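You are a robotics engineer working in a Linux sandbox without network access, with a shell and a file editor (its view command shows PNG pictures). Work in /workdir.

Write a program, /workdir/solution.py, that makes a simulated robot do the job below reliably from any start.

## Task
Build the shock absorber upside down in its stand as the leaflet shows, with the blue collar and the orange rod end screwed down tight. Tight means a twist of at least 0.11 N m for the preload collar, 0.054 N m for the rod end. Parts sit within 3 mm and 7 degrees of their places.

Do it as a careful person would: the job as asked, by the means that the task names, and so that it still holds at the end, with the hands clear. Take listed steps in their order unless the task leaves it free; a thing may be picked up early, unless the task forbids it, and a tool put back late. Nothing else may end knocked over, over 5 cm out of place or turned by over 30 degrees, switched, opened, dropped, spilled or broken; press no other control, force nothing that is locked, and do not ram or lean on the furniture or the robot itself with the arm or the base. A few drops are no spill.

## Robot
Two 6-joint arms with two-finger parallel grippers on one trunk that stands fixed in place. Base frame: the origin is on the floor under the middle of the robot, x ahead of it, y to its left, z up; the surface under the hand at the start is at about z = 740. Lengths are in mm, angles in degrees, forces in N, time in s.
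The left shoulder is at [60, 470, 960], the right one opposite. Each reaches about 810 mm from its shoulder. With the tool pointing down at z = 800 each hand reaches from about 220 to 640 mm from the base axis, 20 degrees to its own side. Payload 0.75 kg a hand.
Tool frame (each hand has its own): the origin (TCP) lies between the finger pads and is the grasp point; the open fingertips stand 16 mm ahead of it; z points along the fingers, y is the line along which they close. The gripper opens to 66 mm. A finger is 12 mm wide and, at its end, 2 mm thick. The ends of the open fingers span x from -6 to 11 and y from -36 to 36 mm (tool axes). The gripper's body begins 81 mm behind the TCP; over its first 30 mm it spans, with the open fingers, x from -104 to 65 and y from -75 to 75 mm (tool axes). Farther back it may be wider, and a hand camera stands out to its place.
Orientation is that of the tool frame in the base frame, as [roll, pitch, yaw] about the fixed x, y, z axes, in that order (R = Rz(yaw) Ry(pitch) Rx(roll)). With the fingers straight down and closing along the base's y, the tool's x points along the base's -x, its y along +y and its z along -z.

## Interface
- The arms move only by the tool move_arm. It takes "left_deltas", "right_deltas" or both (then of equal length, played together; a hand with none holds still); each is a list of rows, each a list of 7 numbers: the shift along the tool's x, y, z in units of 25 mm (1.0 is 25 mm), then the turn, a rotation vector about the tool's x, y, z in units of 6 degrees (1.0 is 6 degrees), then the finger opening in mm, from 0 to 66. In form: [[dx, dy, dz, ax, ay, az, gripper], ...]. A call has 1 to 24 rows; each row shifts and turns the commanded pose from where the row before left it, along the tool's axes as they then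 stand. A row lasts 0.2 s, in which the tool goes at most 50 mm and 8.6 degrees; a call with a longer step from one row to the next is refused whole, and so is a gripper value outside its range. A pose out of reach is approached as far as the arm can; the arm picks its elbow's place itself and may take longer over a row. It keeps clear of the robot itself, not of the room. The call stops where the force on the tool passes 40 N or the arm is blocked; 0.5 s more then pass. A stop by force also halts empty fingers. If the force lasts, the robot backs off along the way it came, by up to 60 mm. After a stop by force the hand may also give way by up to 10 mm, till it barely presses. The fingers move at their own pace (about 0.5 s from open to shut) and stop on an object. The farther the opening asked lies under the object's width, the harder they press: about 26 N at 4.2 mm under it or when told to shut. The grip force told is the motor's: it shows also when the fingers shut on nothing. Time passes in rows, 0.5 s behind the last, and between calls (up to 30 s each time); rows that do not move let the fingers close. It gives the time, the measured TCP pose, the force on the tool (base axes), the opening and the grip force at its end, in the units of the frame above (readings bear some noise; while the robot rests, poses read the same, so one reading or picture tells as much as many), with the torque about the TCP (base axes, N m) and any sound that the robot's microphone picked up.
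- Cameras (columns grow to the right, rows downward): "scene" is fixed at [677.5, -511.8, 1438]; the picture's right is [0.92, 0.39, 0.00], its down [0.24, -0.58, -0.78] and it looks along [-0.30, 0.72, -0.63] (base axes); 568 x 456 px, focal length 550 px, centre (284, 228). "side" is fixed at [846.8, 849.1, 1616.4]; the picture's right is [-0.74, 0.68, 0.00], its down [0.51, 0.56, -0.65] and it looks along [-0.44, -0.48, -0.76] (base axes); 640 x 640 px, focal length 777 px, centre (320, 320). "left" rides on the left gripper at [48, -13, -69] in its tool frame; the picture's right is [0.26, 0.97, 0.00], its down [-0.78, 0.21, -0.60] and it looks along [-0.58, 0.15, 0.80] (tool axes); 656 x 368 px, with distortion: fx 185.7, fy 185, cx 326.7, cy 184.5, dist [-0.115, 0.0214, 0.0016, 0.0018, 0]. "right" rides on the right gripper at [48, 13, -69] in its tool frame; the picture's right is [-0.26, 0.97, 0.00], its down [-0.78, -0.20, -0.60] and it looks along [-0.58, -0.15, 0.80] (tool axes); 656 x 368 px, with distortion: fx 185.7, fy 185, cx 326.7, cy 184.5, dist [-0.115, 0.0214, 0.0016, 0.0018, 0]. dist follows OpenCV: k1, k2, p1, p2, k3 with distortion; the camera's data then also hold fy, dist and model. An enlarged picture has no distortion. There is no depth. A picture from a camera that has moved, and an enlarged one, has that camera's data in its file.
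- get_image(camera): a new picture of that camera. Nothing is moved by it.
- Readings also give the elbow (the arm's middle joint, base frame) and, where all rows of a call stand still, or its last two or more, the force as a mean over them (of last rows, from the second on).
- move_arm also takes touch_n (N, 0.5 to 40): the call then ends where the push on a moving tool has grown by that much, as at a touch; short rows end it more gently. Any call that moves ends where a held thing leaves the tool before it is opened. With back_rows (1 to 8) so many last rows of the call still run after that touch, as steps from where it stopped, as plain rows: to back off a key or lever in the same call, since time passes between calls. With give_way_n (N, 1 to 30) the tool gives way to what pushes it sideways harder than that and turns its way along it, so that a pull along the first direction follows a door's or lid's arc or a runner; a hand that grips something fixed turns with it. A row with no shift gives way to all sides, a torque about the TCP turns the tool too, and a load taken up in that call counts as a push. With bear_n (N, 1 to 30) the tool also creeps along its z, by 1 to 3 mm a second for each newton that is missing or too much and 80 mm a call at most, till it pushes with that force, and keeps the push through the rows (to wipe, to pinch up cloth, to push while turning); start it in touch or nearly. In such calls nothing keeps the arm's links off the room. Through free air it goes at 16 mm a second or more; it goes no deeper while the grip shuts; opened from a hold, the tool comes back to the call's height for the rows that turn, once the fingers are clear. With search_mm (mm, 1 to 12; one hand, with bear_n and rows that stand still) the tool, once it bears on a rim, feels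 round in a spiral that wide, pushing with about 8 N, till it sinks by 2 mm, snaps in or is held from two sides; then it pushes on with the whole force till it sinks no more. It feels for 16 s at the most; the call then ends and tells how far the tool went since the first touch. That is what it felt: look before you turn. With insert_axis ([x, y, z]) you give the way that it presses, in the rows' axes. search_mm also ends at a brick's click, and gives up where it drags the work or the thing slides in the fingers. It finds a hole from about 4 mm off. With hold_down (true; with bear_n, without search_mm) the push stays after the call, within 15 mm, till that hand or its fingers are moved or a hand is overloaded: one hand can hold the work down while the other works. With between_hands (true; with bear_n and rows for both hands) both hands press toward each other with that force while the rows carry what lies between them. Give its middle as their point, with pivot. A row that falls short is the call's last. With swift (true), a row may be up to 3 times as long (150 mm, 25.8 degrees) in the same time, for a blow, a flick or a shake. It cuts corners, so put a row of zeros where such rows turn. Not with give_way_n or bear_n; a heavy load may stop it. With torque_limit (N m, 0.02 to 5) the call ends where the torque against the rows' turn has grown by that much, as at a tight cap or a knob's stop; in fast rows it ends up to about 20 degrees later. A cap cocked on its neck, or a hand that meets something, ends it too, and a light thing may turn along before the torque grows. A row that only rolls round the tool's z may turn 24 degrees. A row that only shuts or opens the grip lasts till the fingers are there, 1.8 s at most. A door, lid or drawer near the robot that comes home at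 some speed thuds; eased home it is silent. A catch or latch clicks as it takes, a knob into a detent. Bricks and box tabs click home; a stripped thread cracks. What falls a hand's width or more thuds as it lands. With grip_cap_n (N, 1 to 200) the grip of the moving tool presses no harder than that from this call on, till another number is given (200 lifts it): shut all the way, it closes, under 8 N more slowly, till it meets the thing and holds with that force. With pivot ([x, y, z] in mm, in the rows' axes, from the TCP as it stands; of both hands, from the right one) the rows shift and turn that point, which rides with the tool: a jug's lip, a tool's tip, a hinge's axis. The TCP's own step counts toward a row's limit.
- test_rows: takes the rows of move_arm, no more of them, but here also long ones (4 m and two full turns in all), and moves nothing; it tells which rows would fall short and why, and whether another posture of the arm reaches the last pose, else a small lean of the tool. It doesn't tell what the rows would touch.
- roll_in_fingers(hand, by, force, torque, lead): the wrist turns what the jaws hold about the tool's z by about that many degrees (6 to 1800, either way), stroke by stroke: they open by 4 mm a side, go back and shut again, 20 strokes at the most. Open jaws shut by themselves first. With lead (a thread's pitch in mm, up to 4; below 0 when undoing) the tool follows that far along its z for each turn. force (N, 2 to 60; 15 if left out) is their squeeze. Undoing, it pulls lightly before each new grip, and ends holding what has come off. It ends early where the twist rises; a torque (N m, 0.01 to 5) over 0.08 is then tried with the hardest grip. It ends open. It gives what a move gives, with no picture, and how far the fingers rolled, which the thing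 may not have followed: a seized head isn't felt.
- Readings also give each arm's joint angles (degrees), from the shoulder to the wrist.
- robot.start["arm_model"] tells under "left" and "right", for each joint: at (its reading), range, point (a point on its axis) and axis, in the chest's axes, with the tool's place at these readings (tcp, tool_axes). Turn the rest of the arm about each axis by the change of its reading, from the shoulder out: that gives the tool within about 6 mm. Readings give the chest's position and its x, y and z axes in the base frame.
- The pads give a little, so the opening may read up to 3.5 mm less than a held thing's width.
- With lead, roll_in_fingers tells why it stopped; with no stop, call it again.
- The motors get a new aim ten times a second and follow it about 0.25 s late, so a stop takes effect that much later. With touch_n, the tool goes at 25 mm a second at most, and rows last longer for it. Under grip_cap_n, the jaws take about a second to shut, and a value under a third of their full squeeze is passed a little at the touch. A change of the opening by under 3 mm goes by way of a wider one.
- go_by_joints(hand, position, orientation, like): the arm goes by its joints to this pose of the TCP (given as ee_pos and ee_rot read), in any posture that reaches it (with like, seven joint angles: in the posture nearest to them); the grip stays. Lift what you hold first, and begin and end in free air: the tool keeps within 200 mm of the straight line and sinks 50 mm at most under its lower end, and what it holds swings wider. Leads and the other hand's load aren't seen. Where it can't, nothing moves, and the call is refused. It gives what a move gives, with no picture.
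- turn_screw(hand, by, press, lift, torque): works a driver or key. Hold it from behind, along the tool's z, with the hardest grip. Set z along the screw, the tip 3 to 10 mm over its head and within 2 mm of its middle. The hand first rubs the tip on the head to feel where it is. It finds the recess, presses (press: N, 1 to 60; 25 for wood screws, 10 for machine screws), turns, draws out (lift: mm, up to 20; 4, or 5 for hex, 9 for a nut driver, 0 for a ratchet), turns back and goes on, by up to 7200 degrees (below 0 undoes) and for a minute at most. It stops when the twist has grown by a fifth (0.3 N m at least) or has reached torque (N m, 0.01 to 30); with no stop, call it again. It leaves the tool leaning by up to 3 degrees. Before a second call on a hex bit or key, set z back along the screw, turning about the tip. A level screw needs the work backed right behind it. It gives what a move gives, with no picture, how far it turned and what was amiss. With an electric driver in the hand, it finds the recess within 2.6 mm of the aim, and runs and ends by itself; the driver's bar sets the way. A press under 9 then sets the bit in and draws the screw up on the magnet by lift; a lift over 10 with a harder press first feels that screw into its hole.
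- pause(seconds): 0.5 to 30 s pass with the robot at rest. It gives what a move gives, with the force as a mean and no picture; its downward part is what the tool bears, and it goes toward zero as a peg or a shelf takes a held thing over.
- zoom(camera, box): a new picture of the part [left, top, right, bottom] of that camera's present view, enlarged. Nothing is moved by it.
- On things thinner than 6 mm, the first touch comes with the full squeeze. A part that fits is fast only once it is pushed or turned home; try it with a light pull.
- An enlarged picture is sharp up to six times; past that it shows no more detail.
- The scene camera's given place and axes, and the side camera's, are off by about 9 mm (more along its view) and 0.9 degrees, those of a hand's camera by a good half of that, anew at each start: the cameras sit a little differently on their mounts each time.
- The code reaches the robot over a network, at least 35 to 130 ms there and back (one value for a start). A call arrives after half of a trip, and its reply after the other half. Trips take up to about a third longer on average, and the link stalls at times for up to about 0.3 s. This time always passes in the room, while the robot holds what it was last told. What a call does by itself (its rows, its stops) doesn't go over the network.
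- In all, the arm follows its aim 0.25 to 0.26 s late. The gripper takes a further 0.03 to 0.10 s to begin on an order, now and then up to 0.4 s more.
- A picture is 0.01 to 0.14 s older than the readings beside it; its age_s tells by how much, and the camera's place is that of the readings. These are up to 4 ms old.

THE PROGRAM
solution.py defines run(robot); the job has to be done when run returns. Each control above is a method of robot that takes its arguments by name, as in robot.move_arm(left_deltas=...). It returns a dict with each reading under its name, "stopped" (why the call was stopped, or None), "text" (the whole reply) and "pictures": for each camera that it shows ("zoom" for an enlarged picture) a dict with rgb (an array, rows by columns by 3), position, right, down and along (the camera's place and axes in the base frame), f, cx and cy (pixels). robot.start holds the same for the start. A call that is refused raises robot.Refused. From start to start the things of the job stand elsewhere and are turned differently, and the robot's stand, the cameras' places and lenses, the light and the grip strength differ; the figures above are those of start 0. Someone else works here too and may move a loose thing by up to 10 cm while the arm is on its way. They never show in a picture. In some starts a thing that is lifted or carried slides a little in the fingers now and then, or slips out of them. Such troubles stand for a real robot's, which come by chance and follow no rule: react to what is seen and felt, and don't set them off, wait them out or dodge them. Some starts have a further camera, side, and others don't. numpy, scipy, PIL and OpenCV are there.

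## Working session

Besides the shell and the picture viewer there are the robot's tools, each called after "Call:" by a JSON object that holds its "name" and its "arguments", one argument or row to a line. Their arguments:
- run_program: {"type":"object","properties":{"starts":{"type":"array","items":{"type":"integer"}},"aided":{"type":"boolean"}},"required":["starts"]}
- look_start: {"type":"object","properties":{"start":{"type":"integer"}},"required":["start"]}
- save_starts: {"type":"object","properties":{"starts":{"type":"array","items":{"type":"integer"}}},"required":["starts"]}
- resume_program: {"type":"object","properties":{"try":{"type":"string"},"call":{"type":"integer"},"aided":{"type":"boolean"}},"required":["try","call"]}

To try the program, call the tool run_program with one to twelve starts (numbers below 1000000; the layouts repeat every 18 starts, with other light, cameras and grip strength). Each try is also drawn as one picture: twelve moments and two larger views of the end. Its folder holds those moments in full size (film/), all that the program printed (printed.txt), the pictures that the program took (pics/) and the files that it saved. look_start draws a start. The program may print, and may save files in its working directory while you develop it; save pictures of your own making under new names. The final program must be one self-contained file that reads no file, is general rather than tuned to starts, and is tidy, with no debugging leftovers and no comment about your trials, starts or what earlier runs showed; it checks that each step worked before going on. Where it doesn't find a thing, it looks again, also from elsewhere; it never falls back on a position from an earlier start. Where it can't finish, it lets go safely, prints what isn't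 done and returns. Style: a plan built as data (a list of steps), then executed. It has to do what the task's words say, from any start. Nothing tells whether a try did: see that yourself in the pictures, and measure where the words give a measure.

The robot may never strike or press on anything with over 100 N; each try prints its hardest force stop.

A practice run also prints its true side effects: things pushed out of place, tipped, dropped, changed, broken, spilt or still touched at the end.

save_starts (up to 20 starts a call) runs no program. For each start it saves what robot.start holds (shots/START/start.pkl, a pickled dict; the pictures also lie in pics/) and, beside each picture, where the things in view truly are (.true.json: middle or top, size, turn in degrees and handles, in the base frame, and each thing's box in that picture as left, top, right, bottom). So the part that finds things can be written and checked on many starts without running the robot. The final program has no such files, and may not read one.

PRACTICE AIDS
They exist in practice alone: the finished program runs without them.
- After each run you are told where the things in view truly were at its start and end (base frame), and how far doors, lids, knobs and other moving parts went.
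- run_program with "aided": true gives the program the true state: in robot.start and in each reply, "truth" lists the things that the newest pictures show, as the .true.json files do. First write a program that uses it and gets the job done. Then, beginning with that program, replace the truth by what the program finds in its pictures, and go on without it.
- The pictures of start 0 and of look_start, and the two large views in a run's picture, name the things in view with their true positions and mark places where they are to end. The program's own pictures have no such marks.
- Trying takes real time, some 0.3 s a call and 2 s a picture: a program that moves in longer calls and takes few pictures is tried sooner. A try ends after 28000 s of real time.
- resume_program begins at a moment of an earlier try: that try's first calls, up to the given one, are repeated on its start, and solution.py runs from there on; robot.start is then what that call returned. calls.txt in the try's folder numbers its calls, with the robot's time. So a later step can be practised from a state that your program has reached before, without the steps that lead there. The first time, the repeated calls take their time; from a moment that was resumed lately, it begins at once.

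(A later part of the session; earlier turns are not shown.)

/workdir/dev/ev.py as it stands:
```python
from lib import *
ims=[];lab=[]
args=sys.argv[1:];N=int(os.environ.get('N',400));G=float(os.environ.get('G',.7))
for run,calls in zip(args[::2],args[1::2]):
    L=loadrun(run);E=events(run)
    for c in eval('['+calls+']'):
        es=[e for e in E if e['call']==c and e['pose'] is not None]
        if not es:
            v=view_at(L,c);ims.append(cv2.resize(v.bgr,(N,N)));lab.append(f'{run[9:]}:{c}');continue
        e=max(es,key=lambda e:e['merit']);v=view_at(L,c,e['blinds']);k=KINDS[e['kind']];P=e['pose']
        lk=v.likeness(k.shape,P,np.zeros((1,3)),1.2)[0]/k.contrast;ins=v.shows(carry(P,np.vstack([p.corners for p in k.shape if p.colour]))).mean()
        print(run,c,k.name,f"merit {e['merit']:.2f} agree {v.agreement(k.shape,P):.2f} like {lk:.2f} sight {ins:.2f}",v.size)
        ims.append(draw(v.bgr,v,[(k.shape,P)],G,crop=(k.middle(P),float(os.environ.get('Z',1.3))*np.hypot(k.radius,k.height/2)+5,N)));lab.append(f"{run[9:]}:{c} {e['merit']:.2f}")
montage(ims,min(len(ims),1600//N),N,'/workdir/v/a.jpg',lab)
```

```bash
cd /workdir/dev; export OMP_NUM_THREADS=1 OPENBLAS_NUM_THREADS=1; python ev.py 029_start107 114,118,129,134,139,142; cat ../src/40_arm.py
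```

```text
029_start107 114 shock body merit 0.80 agree 0.80 like 1.67 sight 1.00 [656 373]
029_start107 118 shock body merit 0.77 agree 0.77 like 1.56 sight 1.00 [656 373]
029_start107 129 shock body merit 0.82 agree 0.82 like 1.45 sight 1.00 [656 373]
029_start107 134 shock body merit 0.31 agree 0.43 like 0.65 sight 0.99 [656 373]
029_start107 139 shock body merit 0.42 agree 0.45 like 0.79 sight 1.00 [656 373]
029_start107 142 shock body merit 0.38 agree 0.47 like 0.72 sight 1.00 [656 373]
class Arm:
    """One arm: its calibration, its camera, and its motion through the play of its soft joints."""

    PLAY = np.array([0.15, 0.72, 0.38, 0.13, 0.17, 0.15])
    REACH = 597                 # from shoulder to wrist, with the elbow still a little bent
    HULL = np.vstack([np.linspace(*piece.corners[piece.edges.T], 6).reshape(-1, 3) for piece in gripper(45)])

    def __init__(self, robot, hand):
        self.robot, self.hand = robot, hand
        self.linkage = Linkage(robot.start, hand)
        self.side = np.sign(self.linkage.shoulder[1])
        self.lens = robot.start["pictures"][hand]
        self.told_mount = self.mount = inverse(read_pose(robot.start, hand)) @ camera_pose(self.lens)
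        self.offsets = np.zeros(6)
        self.opening = 66.0
        self.load, self.load_pose = None, None
        self.snags = []         # tool poses that have given trouble
        self._read(robot.start)
        self.command, self.play = self.reading, np.zeros(6)

    def _read(self, reply):
        pose = read_pose(reply, self.hand)
        self.reading = self.linkage.angles(pose)
        self.gap = reply[self.hand + "_finger_gap"]
        self.push = reply[self.hand + "_contact_force"][2]
        self.twist = -float(np.dot(reply[self.hand + "_ft_torque"], axis_of(pose)))

    @property
    def angles(self):
        return self.reading + self.offsets

    @property
    def pose(self):
        return self.linkage.pose(self.angles)

    def trim(self, rise):
        """Correct the calibration, the tool being so much higher than it was thought to be."""
        self.offsets = self.offsets + self.linkage.angles(shift(Z * rise) @ self.pose) - self.angles

    def distance(self, points):
        """How far points lie from the shoulder, seen from above."""
        return norm((points - self.linkage.shoulder)[..., :2])

    def trunk_gap(self, angles):
        """How far the hand stays from the zone round the robot's own platform, which it will not enter."""
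        hull = carry(self.linkage.pose(angles - self.offsets), self.HULL)
        return np.maximum(hull[..., 0] - 188, hull[..., 2] - 848).min(-1)

    def strain(self, angles):
        """How awkward postures are; infinite for those that the arm cannot take."""
        q, poses = angles - self.offsets, self.linkage.pose(angles)
        spare = np.minimum(q - self.linkage.low, self.linkage.high - q).min(-1)
        _, _, elbow, forearm, wrist, roll = np.moveaxis(q, -1, 0)
        cost = 3 * ramp(elbow, 45, 22) ** 2 + 3 * ramp(wrist, 40, 15) ** 2 + (forearm / 50) ** 2 + (roll / 150) ** 2
        cost += 3 * ramp(spare, 6, 2)
        for snag in self.snags:
            cost += 4 * (norm(origin(poses - snag)) < 50) * (norm(rotation_vector(poses @ inverse(snag))) < 25)
        return np.where((spare > 2) & (elbow > 15) & (wrist > 15) & (self.trunk_gap(angles) > 0), cost, np.inf)

    def stretch(self, poses):
        """The way from the shoulder to the wrist for tool poses."""
        return carry(poses, -Z * self.linkage.tool) - self.linkage.shoulder

    def raised(self, pose, height):
        """A pose lifted to a height, and drawn in as far as the arm's reach demands."""
        pose = shift(Z * max(0, height - origin(pose)[2])) @ pose
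        stretch = self.stretch(pose)
        excess = norm(stretch[:2]) - np.sqrt(self.REACH ** 2 - stretch[2] ** 2)
        return shift(-unit(stretch * [1, 1, 0]) * max(0, excess)) @ pose

    def reaching(self, poses):
        """Upright tool poses, leant about the pads by the few degrees that the arm's reach may demand."""
        stretch = self.stretch(poses)
        lean = np.clip(np.degrees((norm(stretch) - self.REACH) / self.linkage.tool), 0, 4)
        return turned_about(poses, carry(poses, Z * PAD_Z), unit(np.cross(stretch, Z)) * lean[..., None])

    def _send(self, commands, **options):
        """Play joint commands as rows. Gives the reason if the arm did not get to their end."""
        poses = self.linkage.pose(np.vstack([self.command, commands]))
        steps = inverse(poses[:-1]) @ poses[1:]
        rows = np.c_[origin(steps) / 25, rotation_vector(steps) / 6, np.full(len(steps), self.opening)].round(7)
        lag = self.command - self.reading
        for first in range(0, len(rows), 24):
            reply = self.robot.move_arm(**{self.hand + "_deltas": rows[first:first + 24].tolist()}, **options)
            self._read(reply)
            self.command = commands[min(first + 24, len(rows)) - 1]
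            behind = norm(origin(self.linkage.pose(self.command) - read_pose(reply, self.hand)))
            if reply["stopped"] or "out of reach" in reply["text"] or behind > 45:
                self.command, self.play = self.reading, np.zeros(6)
                return reply["stopped"] or "it fell short"
        self.play = self.play + self.command - self.reading - lag
        return None

    def follow(self, path):
        """Move through joint angles, leading each joint by its play."""
        start, last, play, commands = self.angles, self.angles, self.play, []
        for angles in path:
            moving = abs(angles - last) > 0.04
            play = np.where(moving, np.sign(angles - last) * self.PLAY, play)
            last = np.where(moving, angles, last)
            commands.append(self.command + angles - start + play - self.play)
        stopped = self._send(commands + commands[-1:] * 2)
        if stopped:
            if self.holds() or not self.load:
                self.snags.append(self.linkage.pose(path[-1]))
            raise Trouble(f"the {self.hand} arm was stopped: {stopped}")
        short = abs(path[-1] - start)[:5].max() < 3
        self.play = np.clip(play + short * (path[-1] - self.angles), -self.PLAY, self.PLAY)

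    def move(self, goal, step=25.0):
        """Move the tool straight to a pose."""
        start = self.pose
        rows = max(norm(origin(goal) - origin(start)) / step, norm(rotation_vector(goal @ inverse(start))) / 6)
        self.follow(self.linkage.angles(between(start, goal, np.linspace(0, 1, int(rows) + 2)[1:])))

    def rise(self, height, step=8.0):
        """Go straight up to a height; where the reach ends, lean a little and then draw in."""
        start = self.pose
        lifts = np.linspace(0, max(0, height - origin(start)[2]), int(abs(height - origin(start)[2]) / step) + 2)[1:]
        self.follow(self.linkage.angles(np.array([self.raised(self.reaching(shift(Z * lift) @ start), 0)
                                                  for lift in lifts])))

    def nudge(self, point, sideways, down=0.0):
        """Shift a point of the tool a little, sideways by the joints with least play. Gives how high it is left."""
        angles = self.linkage.angles(shift(-down * Z) @ self.pose)
        fine = np.eye(6)[[0, 4]]
        rates = (carry(self.linkage.pose(angles + 0.1 * fine), point) - carry(self.linkage.pose(angles), point)) * 10
        angles = angles + np.clip(np.linalg.solve(rates[:, :2].T, sideways[:2]), -1.5, 1.5) @ fine
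        self.follow(np.linspace(self.angles, angles, 3 + int(abs(down) / 4))[1:])
        return (carry(self.pose, point) - carry(self.linkage.pose(angles), point))[2]

    def settle(self, goal, point, tolerance=1.0):
        """Correct until a point of the tool is where the pose goal has it."""
        for _ in range(8):
            error = carry(goal, point) - carry(self.pose, point)
            if self.push > 6.5:     # the fingertips have met what lies under them
                goal = shift(Z * max(0, 1.3 - error[2])) @ goal
                self.ease()
                self.move(goal, 4)
            elif abs(error[2]) > 1.2 * tolerance or norm(error[:2]) > 3 * tolerance:
                self.move(goal, 4)
            elif norm(error[:2]) > tolerance:
                self.nudge(point, error)
            else:
                return

    def lower(self, point, line, height, step, tolerance):
        """Lower a point of the tool along the z axis of the pose line. Gives whether it got to the height."""
        pressed, waited = 0.0, 0
        for _ in range(60):
            here = carry(self.pose, point)
            error = origin(line) + axis_of(line) * (here - origin(line))[2] / axis_of(line)[2] - here
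            aside = norm(error) > tolerance and waited < (5 if pressed < 2 else 2)
            stalled = pressed > np.interp(self.push, [7, 8, 13], [8, 2, 0.5])
            if stalled or (here[2] < height + 0.5 and not aside):
                break
            waited = waited + 1 if aside else 0
            down = 0.0 if aside else np.clip(here[2] - height, 1.2, step)
            pressed = max(0.0, pressed + self.nudge(point, error * (norm(error) > 0.4 * tolerance), down) - 0.1 * down)
        reached = carry(self.pose, point)[2] < height + 1.5
        self.ease()
        return reached

    def ease(self):
        """Take back the push that has built up while the tool was held up."""
        play = self.play
        self.bear(min(self.push, 2))
        self.play = play

    def drag(self, way):
        """Pull what the fingers hold along the bench, then take the strain off the arm."""
        goal, lag, play = shift(way) @ self.pose, self.command - self.reading, self.play
        for _ in range(6):
            if origin(goal - self.pose) @ unit(way) > 6:
                self.move(between(self.pose, goal, [0.7])[0], 4)
        self._send([self.reading + lag])
        self.play = play

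    def bear(self, force):
        """Rest the tool on what is under it with so many N; each mm of aim adds about one."""
        for _ in range(4):
            missing = np.clip(force - self.push, -12, 8)
            if abs(missing) < 2:
                break
            self._send([self.linkage.angles(shift(-missing * Z) @ self.linkage.pose(self.command))])

    def roll(self, angle, rate, **options):
        """Turn the tool about its own axis, by rate degrees a row."""
        shares = np.linspace(0, 1, int(abs(angle) / rate) + 2)[1:]
        return self._send(self.command + np.outer(shares, np.eye(6)[5] * angle), **options)

    def grip(self, opening):
        self.opening = float(np.clip(opening, 0, 66))
        self._send([self.command])

    def pinch(self, width):
        """Shut the fingers on a thing so wide, and anew if it has cocked between them."""
        self.grip(0)
        for _ in range(2):
            if self.gap > width - 0.75:
                self.grip(self.gap + 5)
                self.grip(0)

    def holds(self):
        """Whether the shut fingers stand as wide as their load is."""
        return self.load is not None and -3.8 < self.gap - HANDLING[self.load].width(inverse(self.load_pose)) < 1.2

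    def blinds(self):
        return [(self.load.shape, self.pose @ self.load_pose)] if self.load else []

    def release(self, room=20.0):
        self.load = self.load_pose = None
        self.grip(self.gap + room)

    def view(self, box):
        picture = self.robot.zoom(camera=self.hand, box=[int(edge) for edge in box])["pictures"]["zoom"]
        return View(picture, self.pose @ self.mount, [(fingers(self.gap), self.pose)])

    def find_mount(self):
        """Find the camera's true pose on the hand from the outlines of the fingers."""
        sights = []
        for opening in (24, 45, 66):
            self.grip(opening)
            view = self.view((207, 90, 447, 230))
            view.camera, view.blinds = np.eye(4), []
            sights.append((view, fingers(self.gap)))
        shifts = grid(range(-18, 19, 3), range(-18, 19, 3), range(-27, 28, 3))
        tool = inverse(self.told_mount)
        tool = shift(shifts[np.argmax(sum(view.likeness(shape, tool, shifts) for view, shape in sights))]) @ tool
        tool = fit(sights, tool, np.array([8, 8, 8, 0.7, 0.7, 0.7]), tool, 3)
        self.mount = inverse(tool)
        return np.mean([view.agreement(shape, tool) for view, shape in sights]) > 0.6

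    def look(self, points, margin):
        """A view that takes in these points and so many mm around them."""
        around = (np.reshape(points, (-1, 1, 3)) + margin * np.vstack([np.eye(3), -np.eye(3)])).reshape(-1, 3)
        local = carry(inverse(self.pose @ self.mount), around)
        flat = local[:, :2] / np.maximum(local[:, 2:], 0.4 * norm(local)[:, None])
        squared = (flat ** 2).sum(1, keepdims=True)
        bent = flat * (1 + self.lens["dist"][0] * squared + self.lens["dist"][1] * squared ** 2)
        pixels = bent * self.lens["f"] + [self.lens["cx"], self.lens["cy"]]
        size = np.array(self.lens["rgb"].shape[1::-1])
        low, high = np.clip([pixels.min(0), pixels.max(0)], 0, size)
        half = np.clip((high - low) / 2, 55, 170)
        middle = np.clip((low + high) / 2, half, size - half)
        return self.view(np.r_[middle - half, middle + half])


def calibrate(sightings):
    """Set the arms' joint offsets from sightings (arm, kind, tool pose, seen pose) of things flat on the bench."""
    arms = list(dict.fromkeys(sighting[0] for sighting in sightings))
    records = [(arm, kind, arm.linkage.angles(tool) - arm.offsets, inverse(tool) @ seen)
               for arm, kind, tool, seen in sightings]

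    def residuals(x, scale):
        offsets = dict(zip(arms, x.reshape(-1, 6)))
        misfits = [x / 2.5]
        for landmark in dict.fromkeys(record[1] for record in records):
            poses = np.array([arm.linkage.pose(reading + offsets[arm]) @ local
                              for arm, kind, reading, local in records if kind is landmark])
            free = np.c_[origin(poses)[:, :2], 2 * wrap(yaw_of(poses) - yaw_of(poses[0]), 180)]
            known = np.c_[(origin(poses)[:, 2] - TABLE) / 2, 1.5 * np.degrees(axis_of(poses)[:, :2])]
            misfits.append(2 * scale * softened(np.c_[free - free.mean(0), known], scale).ravel())
        return np.concatenate(misfits)

    x = np.concatenate([arm.offsets for arm in arms])
    for scale in (30, 4, 1):
        x = least_squares(residuals, x, args=(scale,), max_nfev=15).x
    for arm, offsets in zip(arms, x.reshape(-1, 6)):
        arm.offsets = offsets
```

View /workdir/v/a.jpg

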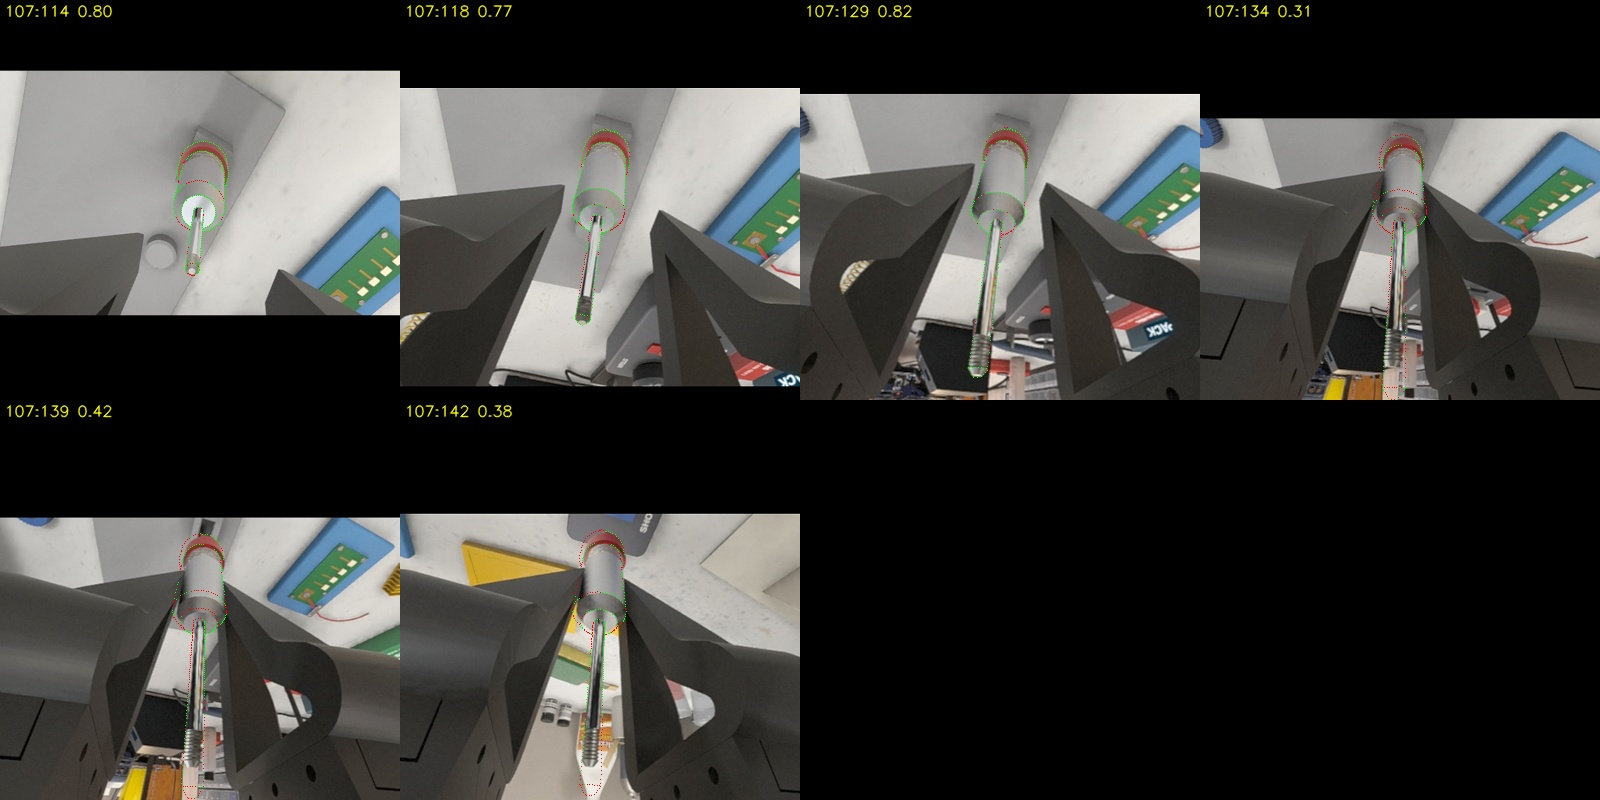

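```bash
cd /workdir/dev; cat lib.py ev.py; cat ../src/20_vision.py
```

```text
import glob,sys,pickle,time,os
sys.path.insert(0,'/workdir')
for _f in sorted(glob.glob('/workdir/src/*.py')): exec(compile(open(_f).read(),_f,'exec'))
from lg import pics
from mont import montage
np.set_printoptions(precision=2,suppress=True,linewidth=200)
def loadrun(r): return pickle.load(open(sorted(glob.glob(f'/workdir/runs/{r}/log.pkl'))[-1],'rb'))
def draw(bgr,view,items,gamma=.6,k=1,crop=None):
    im=(255*(bgr/255.)**gamma).astype(np.uint8)
    o=np.zeros(2)
    if crop is not None:
        c,h,n=crop;u=view.project(c);h=h*view.scale(c);k=n/(2*h);o=u+.5-h
        im=cv2.warpAffine(im,np.array([[k,0,(.5-o[0])*k-.5],[0,k,(.5-o[1])*k-.5]]),(n,n),flags=cv2.INTER_CUBIC)
    else: im=cv2.resize(im,None,fx=k,fy=k,interpolation=cv2.INTER_CUBIC)
    for shape,pose in items:
        tol=max(1.3,.25*view.scale(origin(pose)));e=view.edges(shape,pose,int(round(2.5*tol)));m=view.misses(e,pose)
        for u,mm,w in zip(view.project(carry(pose,e[0])),m,e[3]):
            x,y=((u+.5-o)*k).astype(int)
            if x>=0 and y>=0: im[y:y+1+(k>1.5),x:x+1+(k>1.5)]=(0,255,0) if abs(mm)<tol and w>.2 else (0,0,255)
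    return im
def vec(T): return np.r_[origin(T),rotation_vector(T)]
def mk(x): return shift(x[:3])@turn(np.array(x[3:6]))
def nominal(start,h): return inverse(read_pose(start,h))@camera_pose(start['pictures'][h])
NAMES={'stand':'shock stand','holder':'shock parts holder','body':'shock body','collar':'preload collar','bump stop':'bump stop','spring':'coil spring','seat':'spring seat','rod end':'rod end'}
def survey_views(starts=(54,55,56,57,59,62,64,65,67),hands=('left',)):
    C=pickle.load(open('/workdir/dev/cams.pkl','rb'))
    for s in starts:
        L=loadrun(f'023_start{s}')
        for h in hands:
            K=Linkage(L[0][2],h);M,x,n=C[s][h]
            for p in pics(L):
                if p['kind']=='zoom' and p['cam']==h:
                    T=K.pose(K.angles(read_pose(p['read'],h))+x);p['v']=View(p,T@M,[(fingers(p['read'][h+'_finger_gap']),T)]);p['T']=C[s]['T'];p['s']=s;p['tool']=T;yield p
def close_views(S):
    M,x=pickle.load(open('/workdir/dev/cal.pkl','rb'))[30];K=Linkage(loadrun('005_start30')[0][2],'left')
    for r,c in S.items():
        for p in pics(loadrun(f'{r:03d}_start30')):
            if p['call'] in c and p['kind']=='zoom':
                T=K.pose(K.angles(read_pose(p['read'],'left'))+x);p['v']=View(p,T@M,[(fingers(p['read']['left_finger_gap']),T)]);p['T']={t['name']:t for t in p['truth']};p['s']=r;p['tool']=T;yield p
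def true_pose(p,n):
    t=p['T'].get(NAMES[n])
    return None if t is None else shift(np.array(t['centre'])-Z*t['size'][2]/2)@turn(Z,t['yaw'])
def bary(sh,pts):
    C=np.vstack([p.corners for p in sh]);o=np.cumsum([0]+[len(p.corners) for p in sh]);E=np.vstack([p.edges+k for k,p in zip(o,sh)]);a,b=C[E[:,0]],C[E[:,1]]
    t=np.clip(((pts[:,None]-a)*(b-a)).sum(2)/(((b-a)**2).sum(1)+1e-12),0,1);d=norm(a+t[...,None]*(b-a)-pts[:,None]);k=d.argmin(1);return E[k],t[np.arange(len(k)),k][:,None]
def fit_shape(make,f0,fs,obs,slacks=(2,1.5,1,.7,.5,.4,.4)):
    """obs: list of [view,pose,spread]; returns params, poses"""
    f0=np.array(f0,float);f=f0.copy();X_=np.zeros((len(obs),6));n=len(f)
    pose=lambda i,x:obs[i][1]@mk(x*obs[i][2])
    for sl in slacks:
        sh=make(f);C0=np.vstack([p.corners for p in sh]);dC=np.array([(np.vstack([p.corners for p in make(f+.01*e)])-C0)/.01 for e in np.eye(n)]);fb=f.copy()
        O=[]
        for i,(v,P,sp) in enumerate(obs):
            w=int(max(2,round(sl*v.scale(origin(P)))));e=v.edges(sh,pose(i,X_[i]),w);O.append((e,w,*bary(sh,e[0])))
        for it in range(5):
            N=n+6*len(obs);H=np.diag(np.r_[1/np.array(fs,float)**2*np.ones(n),np.ones(N-n)]);g=H@np.r_[f-f0,X_.ravel()]
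            for i,(e,w,E,t) in enumerate(O):
                def r(y):
                    C=C0+np.tensordot(y[:n]-fb,dC,1);return obs[i][0].misses([C[E[:,0]]*(1-t)+C[E[:,1]]*t,*e[1:]],pose(i,y[n:]))
                y=np.r_[f,X_[i]];r0=r(y);J=np.array([(r(y+1e-3*d)-r0)/1e-3 for d in np.eye(n+6)]).T;W=.36*e[3]**2/((.2*w)**2+r0**2);ix=np.r_[0:n,n+6*i:n+6*i+6]
                H[np.ix_(ix,ix)]+=J.T@(W[:,None]*J);g[ix]+=J.T@(W*r0)
            d=-np.linalg.solve(H,g);f=f+d[:n];X_+=d[n:].reshape(-1,6)
    return f,[pose(i,X_[i]) for i in range(len(obs))]
KINDS={k.name:k for k in (STAND,HOLDER,LEAFLET,*PARTS)}
def view_at(L,call,blinds=None):
    r=L[call][2];p=dict(r['pictures']['zoom']);bgr=cv2.imdecode(p['rgb'],1);p['rgb']=bgr[...,::-1]
    if blinds is None:
        h=L[call][1]['camera'];gap=next(l[2][h+'_finger_gap'] for l in L[call::-1] if h+'_finger_gap' in l[2]);blinds=[(gap,r['tool'])]
    v=View(p,r['camera'],[(KINDS[n].shape if isinstance(n,str) else fingers(n),P) for n,P in blinds]);v.bgr=bgr;return v
def events(run): return pickle.load(open(f'/workdir/runs/{run}/ev.pkl','rb'))
def truth_at(L,call):
    T={}
    for l in L[:call+1]:
        for t in l[2].get('truth',[]): T[t['name']]=t
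    return T
from lib import *
ims=[];lab=[]
args=sys.argv[1:];N=int(os.environ.get('N',400));G=float(os.environ.get('G',.7))
for run,calls in zip(args[::2],args[1::2]):
    L=loadrun(run);E=events(run)
    for c in eval('['+calls+']'):
        es=[e for e in E if e['call']==c and e['pose'] is not None]
        if not es:
            v=view_at(L,c);ims.append(cv2.resize(v.bgr,(N,N)));lab.append(f'{run[9:]}:{c}');continue
        e=max(es,key=lambda e:e['merit']);v=view_at(L,c,e['blinds']);k=KINDS[e['kind']];P=e['pose']
        lk=v.likeness(k.shape,P,np.zeros((1,3)),1.2)[0]/k.contrast;ins=v.shows(carry(P,np.vstack([p.corners for p in k.shape if p.colour]))).mean()
        print(run,c,k.name,f"merit {e['merit']:.2f} agree {v.agreement(k.shape,P):.2f} like {lk:.2f} sight {ins:.2f}",v.size)
        ims.append(draw(v.bgr,v,[(k.shape,P)],G,crop=(k.middle(P),float(os.environ.get('Z',1.3))*np.hypot(k.radius,k.height/2)+5,N)));lab.append(f"{run[9:]}:{c} {e['merit']:.2f}")
montage(ims,min(len(ims),1600//N),N,'/workdir/v/a.jpg',lab)
# ------------------------------------------------------------------ vision

def ramp(value, low, high):
    return np.clip((value - low) / (high - low), 0, 1)


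def sample(image, pixels):
    return cv2.remap(image, pixels.astype(np.float32), None, cv2.INTER_LINEAR, borderMode=cv2.BORDER_REPLICATE)


# Colours by log(red / green), log(green / blue) and lightness, all against the table's.
COLOURS = {
    "blue": lambda r, y, light: ramp(-r - y, 0.25, 0.55),
    "red": lambda r, y, light: ramp(r - abs(y), 0.2, 0.5),
    "orange": lambda r, y, light: ramp(r, 0.25, 0.45) * ramp(y, 0.15, 0.35),
    "yellow": lambda r, y, light: ramp(y - 2 * abs(r), 0.06, 0.2),
    "cream": lambda r, y, light: (np.interp(y, [0.02, 0.1, 0.22, 0.35], [0, 1, 1, 0])
                                  * ramp(abs(r - 0.04), 0.16, 0.08) * ramp(light, 0.15, 0.3)),
    "bench": lambda r, y, light: ramp(light, 0.4, 0.55) * ramp(abs(r) + abs(y), 0.3, 0.2),
    "dark": lambda r, y, light: ramp(-np.log(light), 0, 2) * ramp(abs(r + y), 0.6, 0.3),
    "grey": lambda r, y, light: ramp(-np.log(light), 0, 2) * ramp(abs(r + y), 0.6, 0.3) * ramp(light, 0.25, 0.4),
}


class View:
    """An enlarged picture, with its camera's pose and the blinds (shape, pose) that hide part of it."""

    def __init__(self, picture, camera, blinds=()):
        self.camera = camera
        self.blinds = list(blinds)
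        self.focal = picture["f"]
        self.centre = np.array([picture["cx"], picture["cy"]]) - 0.5
        rgb = picture["rgb"].astype(np.float32) + 6
        self.size = np.array(rgb.shape[1::-1])
        soft = cv2.GaussianBlur(rgb, (0, 0), 1.2)
        white = self._white(soft[::4, ::4].reshape(-1, 3))
        self.plain = cv2.GaussianBlur(rgb, (0, 0), 0.8) / white
        self.tones = np.sqrt(self.plain)
        red, green, blue = np.moveaxis(np.log(soft / white), 2, 0)
        self._hues = red - green, green - blue, (soft / white).mean(2)
        self._colours = {}

    @staticmethod
    def _white(pixels):
        """The colour of the table, taken from the light and nearly grey pixels."""
        tint = pixels.max(1) / pixels.min(1)
        grey = pixels[tint <= max(1.3, np.percentile(tint, 20))]
        light = grey.mean(1)
        level = np.percentile(light, 80)
        plain = grey[(light > 0.6 * level) & (grey.max(1) < 252)]
        cast = np.median(unit(plain if len(plain) > 50 else grey), 0)
        return (cast / cast.mean() * level).astype(np.float32)

    def behind(self, blinds):
        """The same view with further blinds."""
        view = copy(self)
        view.blinds = self.blinds + list(blinds)
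        return view

    def colour(self, name):
        """How much each pixel has the named colour, from 0 to 1."""
        if name not in self._colours:
            image = COLOURS[name](*self._hues).astype(np.float32)
            if name == "yellow":  # close the gaps between the spring's coils
                width = int(self.focal / 60) * 2 + 1
                disc = cv2.getStructuringElement(cv2.MORPH_ELLIPSE, (width, width))
                image = cv2.morphologyEx(image, cv2.MORPH_CLOSE, disc)
            self._colours[name] = image
        return self._colours[name]

    def project(self, points):
        local = (points - origin(self.camera)) @ self.camera[:3, :3]
        return local[..., :2] / np.maximum(local[..., 2:], 1) * self.focal + self.centre

    def scale(self, point):
        """Pixels per mm at a point."""
        return self.focal / max((point - origin(self.camera)) @ axis_of(self.camera), 30)

    def point(self, pixels, height):
        """The points at this height that the pixels show."""
        flat = (pixels - self.centre) / self.focal
        rays = flat @ self.camera[:3, :2].T + axis_of(self.camera)
        return origin(self.camera) + rays * (height - origin(self.camera)[2]) / np.minimum(rays[..., 2:], -1e-3)

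    def patches(self, colour, radius, height):
        """The points at this height where a patch of a colour shows, the clearest first."""
        small = cv2.resize(self.colour(colour), None, fx=0.25, fy=0.25, interpolation=cv2.INTER_AREA)
        size = radius * self.scale(self.point(self.size / 2, height)) / 4
        peaks = cv2.GaussianBlur(small, (0, 0), 0.65 * size) - cv2.GaussianBlur(small, (0, 0), 1.4 * size)
        rows, columns = np.nonzero((peaks == maximum_filter(peaks, int(size) + 3)) & (peaks > 0.05))
        order = np.argsort(-peaks[rows, columns])
        points = self.point(np.c_[columns, rows][order] * 4 + 1.5, height)
        return points[self.shows(points)]

    def shows(self, points):
        pixels = self.project(points)
        seen = ((pixels > 3) & (pixels < self.size - 4)).all(1)
        for shape, pose in self.blinds:
            back = inverse(pose)
            local, eye = carry(back, points), carry(back, origin(self.camera))
            rays = unit(local - eye)
            for piece in shape:
                near = seen & ((rays @ (piece.middle - eye)) ** 2 > norm(piece.middle - eye) ** 2 - piece.span ** 2)
                if near.any():
                    seen[near] = ~piece.hides(local[near], eye, 0.4)
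        return seen

    def outline(self, shape, pose, spacing=3.0):
        """For each piece, samples of its visible outline: own points, pixels and outward normals."""
        eye = carry(inverse(pose), origin(self.camera))
        for piece in shape:
            ends = piece.outline(eye)
            if not len(ends):
                continue
            span = np.diff(self.project(carry(pose, ends)), axis=1)[:, 0]
            total = np.r_[0, np.cumsum(np.minimum(norm(span), 1000))]
            at = np.arange(spacing / 2, total[-1], spacing)
            k = np.searchsorted(total, at) - 1
            share = ((at - total[k]) / np.diff(total)[k])[:, None]
            points = ends[k, 0] * (1 - share) + ends[k, 1] * share
            seen = self.shows(carry(pose, points))
            for other in shape:
                if other is not piece:
                    seen &= ~other.hides(points, eye)
            if seen.any():
                pixels = self.project(carry(pose, points[seen]))
                normals = unit(span[k[seen], ::-1]) * [1, -1]
                outward = ((pixels - self.project(carry(pose, piece.middle))) * normals).sum(1)
                yield piece, points[seen], pixels, normals * np.sign(outward)[:, None]

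    def likeness(self, shape, pose, shifts, reach=2.0):
        """For each shift of a pose, how much more the shape's colours show inside its outline than outside."""
        total, count = np.zeros(len(shifts)), 6
        scale = self.scale(origin(pose))
        for piece, points, _, normals in self.outline(shape, pose, max(3.0, scale * reach / 2)):
            if piece.colour:
                pixels = self.project(carry(pose, points) + shifts[:, None])
                for step in np.array([-1.5, -1.0, -0.5, 0.5, 1.0, 1.5]) * reach * scale:
                    total -= np.sign(step) * sample(self.colour(piece.colour), pixels + step * normals).sum(1) / 3
                count += len(points)
        return total / count

    def boldness(self, shape, pose, shifts):
        """For each shift of a pose, the share of the shape's outline across which the picture changes."""
        _, points, _, normals = zip(*self.outline(shape, pose, 6.0), (None, np.zeros((1, 3)), None, np.zeros((1, 2))))
        pixels = self.project(carry(pose, np.vstack(points)) + shifts[:, None])
        across = np.vstack(normals) * 0.5 * self.scale(origin(pose))
        steps = [norm(sample(self.tones, pixels + step) - sample(self.tones, pixels - step))
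                 for step in (across, across[:, ::-1] * [1, -1])]
        return ramp(steps[0] - steps[1], 0, 0.2).mean(1)

    def edges(self, shape, pose, window):
        """Seek the picture's edge across each sample of a shape's outline.

        Gives the samples in the shape's frame, and for each its normal in the
        picture, the edge's pixel, how clear that edge is, and its say in a
        vote, in which a small piece counts for more than its length.
        """
        steps = np.arange(-window - 2, window + 3)
        found = [(np.zeros((0, 3)), np.zeros((0, 2)), np.zeros((0, 2)), np.zeros(0), np.zeros(0))]
        for piece, points, pixels, normals in self.outline(shape, pose):
            lines = pixels[:, None] + steps[:, None] * normals[:, None]
            along = normals[:, None, ::-1] * [1, -1]

            def slope(image):
                profile = sum(sample(image, lines + side * along) for side in (-1, 0, 1))
                return (profile[:, :-2] - profile[:, 2:]) / 3

            contrast, clarity = norm(slope(self.plain)), norm(slope(self.tones))
            fading = slope(self.colour(piece.colour)) if piece.colour else np.zeros(clarity.shape)
            contrast, clarity = (np.hypot(each, 0.15 * np.maximum(fading, 0)) for each in (contrast, clarity))
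            appeal = (np.minimum(clarity, 0.15) + 0.1 * clarity) * (1 + np.clip(6 * fading, -0.7, 2))
            peak = (contrast[:, 1:-1] >= contrast[:, :-2]) & (contrast[:, 1:-1] >= contrast[:, 2:])
            best = np.argmax(peak * appeal[:, 1:-1] * np.exp(-0.5 * (steps[2:-2] / window) ** 2), 1)
            rows = np.arange(len(best))
            a, b, c = (contrast[rows, best + i] for i in range(3))
            offset = steps[best + 2] + 0.5 * np.clip((a - c) / (a - 2 * b + c - 1e-9), -1, 1)
            weights = peak[rows, best] * ramp(clarity[rows, best + 1], 0.02, 0.08)
            say = np.full(len(points), (len(points) + 10) ** -0.5)
            found.append((points, normals, pixels + offset[:, None] * normals, weights, say))
        return [np.concatenate(column) for column in zip(*found)]

    def misses(self, edges, pose):
        """By how many pixels the samples of a shape at pose miss their edges."""
        points, normals, pixels = edges[:3]
        return ((self.project(carry(pose, points)) - pixels) * normals).sum(1)

    def agreement(self, shape, pose):
        """The share of a shape's visible outline that the picture bears out."""
        tolerance = max(1.3, 0.35 * self.scale(origin(pose)))
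        edges = self.edges(shape, pose, int(round(2.5 * tolerance)))
        borne_out = ramp(abs(self.misses(edges, pose)), 1.6 * tolerance, 0.4 * tolerance) * ramp(edges[3], 0, 0.3)
        return borne_out @ edges[4] / (edges[4].sum() + 0.5)


def softened(misses, scale):
    """Residuals under a Cauchy loss."""
    return np.sign(misses) * np.sqrt(np.log1p((misses / scale) ** 2))


def fit(sights, pose, spread, about, slack=2.0):
    """Fit a pose to sights (view, shape), starting up to slack mm off.

    spread tells how far pose may be off, along and around the axes of the frame about.
    """
    rest = inverse(about) @ pose

    def moved(x):
        step = np.eye(4)
        step[:3, 3] = (x * spread)[:3]
        step[:3, :3] = cv2.Rodrigues(np.radians(x * spread)[3:])[0]
        return about @ step @ rest

    def residuals(x):
        now = moved(x)
        return np.concatenate([x] + [0.6 * edges[3] * softened(view.misses(edges, now), 0.2 * window)
                                     for view, edges, window in matches])

    x = np.zeros(6)
    for stage in np.linspace(1, 0, 6):
        matches = []
        for view, shape in sights:
            window = int(round(2.4 * max(1.5, slack * view.scale(origin(pose)) / 2.4) ** stage))
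            matches.append((view, view.edges(shape, moved(x), window), window))
        x = least_squares(residuals, x, method="lm", max_nfev=60).x
    return moved(x)


def grid(*ranges):
    return np.array(list(product(*ranges)), float)


def ranked(findings):
    """Pairs of a score and a pose, the best first."""
    return sorted(findings, key=lambda finding: -finding[0])


def on_bench(point):
    return 150 < point[0] < 680 and abs(point[1]) < 700


def merit(view, kind, pose, palest):
    """From 0 to 1, how surely a picture shows a thing at this pose.

    Where the outline is clear, glare may leave as little of its colour as the share palest.
    """
    likeness = view.likeness(kind.shape, pose, np.zeros((1, 3)), 1.2)[0] / kind.contrast
    agreement = view.agreement(kind.shape, pose)
    return agreement * ramp(likeness, 0.1, np.interp(agreement, [0.48, 0.68], [0.85, palest]))


def spot(view, kind, allowed=on_bench):
    """The best (merit, pose) for a thing that rests on the bench, anywhere in a picture."""
    reach = np.clip(kind.radius / 5, 1.5, 3.0)
    shifts = grid(range(-4, 5), range(-4, 5), [0]) * reach
    guesses = []
    for patch in [p for p in view.patches(kind.colour, kind.patch_radius, TABLE + kind.patch[2]) if allowed(p)][:7]:
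        tried = []
        for pose in kind.attitudes():
            middle = carry(pose, kind.patch)
            pose = shift(view.point(view.project(patch), TABLE + 2 + middle[2]) - middle) @ pose
            likeness = view.likeness(kind.shape, pose, shifts, reach)
            tried.append((likeness.max() / kind.contrast, shift(shifts[likeness.argmax()]) @ pose))
        guesses += [(min(likeness, 1) - 0.05 * rank, pose) for rank, (likeness, pose) in enumerate(ranked(tried))]
    guesses = ranked(guesses)
    likely = [pose for likeness, pose in guesses[:6] if likeness > max(0.25, 0.55 * guesses[0][0])]
    tilt = 12 if kind.may_lean() else 3
    sure, pose = refine(view, kind, likely, np.array([8, 8, 4, tilt, tilt, 10]), 1.5 * reach, palest=0.85)
    coloured = np.vstack([piece.corners for piece in kind.shape if piece.colour])
    return sure and sure * ramp(view.shows(carry(pose, coloured)).mean(), 0.2, 0.7), pose


def refine(view, kind, guesses, spread, slack=2.0, shifts=np.zeros((1, 3)), axes=np.eye(4), palest=0.35):
    """The best (merit, pose) to be had from these guesses, each first shifted to where its colours are."""
    found = [(0.0, None)]
    for pose in guesses:
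        likeness = view.likeness(kind.shape, pose, shifts) / kind.contrast - 0.003 * norm(shifts)
        pose = shift(shifts[likeness.argmax()]) @ pose
        about = shift(kind.middle(pose) - origin(axes)) @ axes
        pose = fit([(view, kind.shape)], pose, spread, about, slack)
        found.append((merit(view, kind, pose, palest), pose))
    return ranked(found)[0]
```

```bash
cd /workdir/dev; cat ../src/10_shapes.py
```

```text
# ------------------------------------------------------------------ shapes

class Piece:
    """A convex solid spanned between two rings of corners, in one colour.

    A piece without thickness is a mark on another one, such as a hole's mouth.
    """

    def __init__(self, lower, upper, colour=None):
        self.colour = colour
        self.corners = np.vstack([lower, upper])
        self.flat = np.allclose(lower, upper)
        self.middle = self.corners.mean(0)
        self.span = norm(self.corners - self.middle).max() + 1
        n = len(lower)
        this, following = np.arange(n), (np.arange(n) + 1) % n
        top = unit(np.cross(upper - upper.mean(0), upper[following] - upper.mean(0)).sum(0))
        sides = unit(np.cross(lower[following] - lower, top if self.flat else upper - lower))
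        self.normals = np.vstack([sides, -top, top])
        self.offsets = (self.normals * np.vstack([lower, lower[0], upper[0]])).sum(1)
        self.edges = np.vstack([np.c_[this, following], np.c_[this, following] + n,
                                np.c_[this, this + n]])
        self.faces = np.vstack([np.c_[this, np.full(n, n)], np.c_[this, np.full(n, n + 1)],
                                np.c_[this, (this - 1) % n]])

    def outline(self, eye):
        """The ends of the edges that bound the piece as seen from eye."""
        front = self.normals @ eye > self.offsets
        if self.flat:
            seen = (self.faces[:, 1] == len(front) - 1) & front[-1]
        else:
            seen = front[self.faces[:, 0]] != front[self.faces[:, 1]]
        return self.corners[self.edges[seen]]

    def hides(self, points, eye, margin=0.0):
        """Which points lie behind the piece, grown by margin, as seen from eye."""
        if self.flat:
            return np.zeros(len(points), bool)
        room = self.offsets + margin - points @ self.normals.T
        rate = unit(eye - points) @ self.normals.T + 1e-12
        enter = np.where(rate < 0, room / rate, 0.0).max(1)
        leave = np.where(rate > 0, room / rate, np.inf).min(1)
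        return np.minimum(leave, norm(eye - points)) > np.maximum(enter, 0) + 0.05


def circle(radius, z):
    a = np.linspace(0, 2 * np.pi, 40, endpoint=False)
    return np.c_[radius * np.cos(a), radius * np.sin(a), np.full(len(a), z)]


def rectangle(length, width, z, radius=0.0):
    arc = np.linspace(0, np.pi / 2, 6 if radius else 1)
    return np.array([[sx * (length / 2 - radius) + radius * np.cos(a + k * np.pi / 2),
                      sy * (width / 2 - radius) + radius * np.sin(a + k * np.pi / 2), z]
                     for k, (sx, sy) in enumerate([(1, 1), (-1, 1), (-1, -1), (1, -1)])
                     for a in arc])


def cone(z0, z1, r0, r1, colour=None, at=np.eye(4)):
    return Piece(carry(at, circle(r0, z0)), carry(at, circle(r1, z1)), colour)


def drum(z0, z1, radius, colour=None, at=np.eye(4)):
    return cone(z0, z1, radius, radius, colour, at)


def hole(z, radius, at=np.eye(4)):
    return drum(z, z, radius, None, at)


def slab(z0, z1, length, width, colour=None, radius=0.0, at=np.eye(4)):
    return Piece(carry(at, rectangle(length, width, z0, radius)),
                 carry(at, rectangle(length, width, z1, radius)), colour)


def tag(profile, thickness, colour):
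    """A flat piece standing in the x-z plane; profile lists (z, half width) from below."""
    z, half = np.transpose(profile)
    ring = np.c_[np.r_[half, -half[::-1]], np.zeros(2 * len(z)), np.r_[z, z[::-1]]]
    return Piece(ring + Y * thickness / 2, ring - Y * thickness / 2, colour)


# A finger's cross-sections: z, middle x, half width, inner and outer face beyond half the opening.
FINGER = np.array([[-45.0, -1.56, 21.82, 5.75, 28.22], [15.81, 3.23, 4.99, -0.05, 1.66]])
PAD_Z = 12.0                    # how far ahead of the TCP things are gripped


def fingers(gap):
    """The two fingers, in the tool's frame."""
    rings = [rectangle(2 * half, outer - inner, z) + [x, (gap + inner + outer) / 2, 0]
             for z, x, half, inner, outer in FINGER]
    return [Piece(*rings, "dark"), Piece(*(ring[::-1] * [1, -1, 1] for ring in rings), "dark")]


def gripper(gap):
    """The whole hand, in the tool's frame: fingers, their roots, rail, motor, camera and wrist."""
    roots = [slab(-75, -45, 66, 30, at=shift(Y * side * (gap / 2 + 20))) for side in (-1, 1)]
    return fingers(gap) + roots + [slab(-100, -75, 74, 154), slab(-138, -90, 76, 54, at=shift(X * -68)),
                                   slab(-100, -55, 36, 64, at=shift(X * 48)), slab(-225, -100, 70, 70)]


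@dataclass(frozen=True, eq=False)
class Kind:
    """A thing of the job. Its origin is the middle of its foot, z is up when it is in its place."""

    name: str
    shape: list
    radius: float
    height: float
    colour: str                 # the patch by which it is spotted: colour, middle and radius
    patch: tuple
    patch_radius: float
    contrast: float = 0.9       # the likeness to expect of it
    yaws: tuple = (0,)          # the ways to try it standing
    lying: tuple = ()           # the ways to try it lying
    reversible: bool = False    # whether both ends are alike
    rolls: tuple = (0,)         # the sides on which it may lie

    def corners(self):
        return np.vstack([piece.corners for piece in self.shape])

    def middle(self, pose):
        return carry(pose, Z * self.height / 2)

    def may_lean(self):
        """Whether it is flat enough to rest aslant on an edge."""
        return self.height < self.radius < 20

    def attitudes(self, aslant=False):
        """The ways in which it may rest on the plane z = 0, with its middle over the origin."""
        poses = [turn(Z, yaw) for yaw in self.yaws]
        poses += [turn(Z, yaw) @ turn(X, 90) @ turn(Z, roll) for yaw, roll in product(self.lying, self.rolls)]
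        if aslant and self.may_lean():
            poses += [turn(Z, yaw) @ turn(X, 22) for yaw in range(0, 360, 45)] + [FLIP]
        return [shift(-np.r_[self.middle(pose)[:2], carry(pose, self.corners())[:, 2].min()]) @ pose
                for pose in poses]


FLIP, DOWN = turn(X, 180), turn(Y, 180)
PAGE = shift(Y * -94) @ turn(X, 62)

STAND = Kind("stand", [slab(1.5, 12.8, 95.7, 71.8, "dark", 8), slab(12.8, 12.8, 95.7, 71.8, None, 8),
                       slab(14, 30, 30.9, 24.9, "blue"), slab(30, 30, 30.9, 24.9)],
             57, 30, "blue", (0, 0, 22), 14, 0.45, tuple(range(0, 180, 10)))
HOLDER = Kind("holder", [slab(0, 6, 176, 116, "grey", 2), slab(6, 21, 25.7, 19.5, at=shift([-50, 32.2, 0])),
                         drum(6, 14.8, 9.5, at=shift([8.4, 32.2, 0])), drum(6, 12, 1.5, at=shift([56.4, -30, 0]))],
              105, 21, "red", (-50, 32.2, 26), 10, 0.06, tuple(range(0, 360, 4)))
LEAFLET = Kind("leaflet", [slab(-3, 0, 420, 297, at=PAGE @ shift(Y * 154)),
                           slab(0.2, 0.2, 92.4, 70.6, "dark", 8, PAGE @ shift([99.8, 42.6, 0])),
                           slab(0.3, 0.3, 15.7, 8.7, "orange", 0, PAGE @ shift([99.8, 42.6, 0]))],
               230, 265, "orange", carry(PAGE, [99.8, 42.6, 0]), 7, 0.4, tuple(range(-150, -20, 10)))
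TAB = [slab(0.5, 15, 14, 7.8, "red")] + [hole(3.95, 2.75, shift(Z * 5.6) @ turn(X, side)) for side in (-90, 90)]
DAMPER = [drum(15, 24.4, 12, "red"), drum(24.4, 65.6, 10.05), cone(65.6, 70.7, 10.05, 6.55), hole(70.7, 6.55),
          drum(70.7, 113.6, 2), cone(113.6, 115, 2, 0.7)]
BODY = Kind("shock body", TAB + DAMPER, 12, 115, "red", (0, 0, 18), 10, 0.45, (0, 90), tuple(range(0, 360, 15)))
COLLAR = Kind("preload collar", [drum(0.1, 8.9, 15.95, "blue"), hole(8.9, 10.4), hole(-0.1, 10.4, FLIP)],
              16, 9, "blue", (0, 0, 5), 18, 0.7, (0,), tuple(range(0, 180, 30)), True)
BUMP_STOP = Kind("bump stop", [drum(0.7, 9.8, 7.03, "cream"), hole(9.8, 7.03), hole(10, 2.3),
                               hole(-0.7, 7.03, FLIP), hole(-0.5, 2.3, FLIP)],
                 7, 10.5, "cream", (0, 0, 5), 7, 0.6, (0,), tuple(range(0, 180, 30)), True)
SPRING = Kind("coil spring", [drum(0.85, 63.15, 12.7, "yellow"), hole(63.15, 11.1), hole(-0.85, 11.1, FLIP)],
              13, 64, "yellow", (0, 0, 34), 18, 0.55, (0,), tuple(range(0, 180, 15)), True)
SEAT = Kind("spring seat", [drum(0, 4, 9.1, "dark"), drum(4, 11.5, 14.4, "dark"), hole(11.5, 14.4), hole(11.8, 2.9),
                            hole(0, 9.1, FLIP), hole(0, 2.8, FLIP)],
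            14.4, 12, "dark", (0, 0, 7), 14, 0.35, (0,), tuple(range(0, 360, 30)))
ROD_END = Kind("rod end", [drum(0, 8.5, 6, "orange"),
                           tag([(8.5, 5.8), (15, 7.8), (21, 7.9), (24, 7.05), (26.6, 4.9)], 7.7, "orange"),
                           hole(3.85, 3.4, shift(Z * 18.4) @ turn(X, 90)),
                           hole(3.85, 3.4, shift(Z * 18.4) @ turn(X, -90))],
               8, 26.6, "orange", (0, 0, 15), 9, 0.5, tuple(range(0, 180, 30)), tuple(range(0, 360, 30)),
               rolls=(0, 90))
PARTS = (BODY, COLLAR, BUMP_STOP, SPRING, SEAT, ROD_END)


@dataclass(frozen=True)
class Handling:
    """How a thing is gripped and where it goes."""

    widths: tuple               # across its x and y where it is gripped
    hold: float                 # height over its foot at which the pads take it
    level: float                # height of its foot over the bench when it is in its place
    caught: float               # height over its place below which it can no longer fall off
    lean: int                   # how far the hand may lean while it puts the thing there
    rights: float = 0.0         # the tilt from which it safely rights itself when set down
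    pad_x: float = 3.0          # where across the pads its axis goes
    thread: float = 0.0         # length of its thread
    pitch: float = 0.0
    twist: float = 0.0          # N m with which it is pulled tight, well over what the task asks
    press: float = 0.0          # N with which the stand is held down meanwhile

    def is_round(self):
        return self.widths[0] == self.widths[1]

    def grips(self, lean, shallower=0.0):
        """The tool's poses in the thing's frame, from each side on which it can be gripped."""
        sides = np.arange(0, 360, 15 if self.is_round() else 90)
        return shift(Z * self.hold) @ turn(Z, sides) @ turn(Y, lean) @ DOWN @ shift(-self.pad() - Z * shallower)

    def winding(self):
        """The angle by which it has to be screwed."""
        return 360 * self.thread / self.pitch

    def pad(self):
        return np.array([self.pad_x, 0, PAD_Z])

    def opening(self):
        return max(self.widths) + 14

    def width(self, grip):
        return np.where(abs(grip[..., 0, 1]) > 0.7, *self.widths)


HANDLING = {
    STAND: Handling((32, 26), 23, 0, 0, 20),
    BODY: Handling((20, 20), 50, 15, 5, 35),
    COLLAR: Handling((32, 32), 5.5, 40.8, 34, 20, 30, pad_x=2.0, thread=3, pitch=1, twist=0.25, press=15),
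    BUMP_STOP: Handling((14, 14), 6, 86.3, 36, 20, 20),
    SPRING: Handling((26, 26), 48, 49.5, 25, 20),
    SEAT: Handling((29, 29), 7, 109.3, 13, 20, 30),
    ROD_END: Handling((16, 8), 16.5, 122.5, 5.5, 0, 10, pad_x=0.5, thread=3, pitch=0.5, twist=0.14, press=7),
}
```

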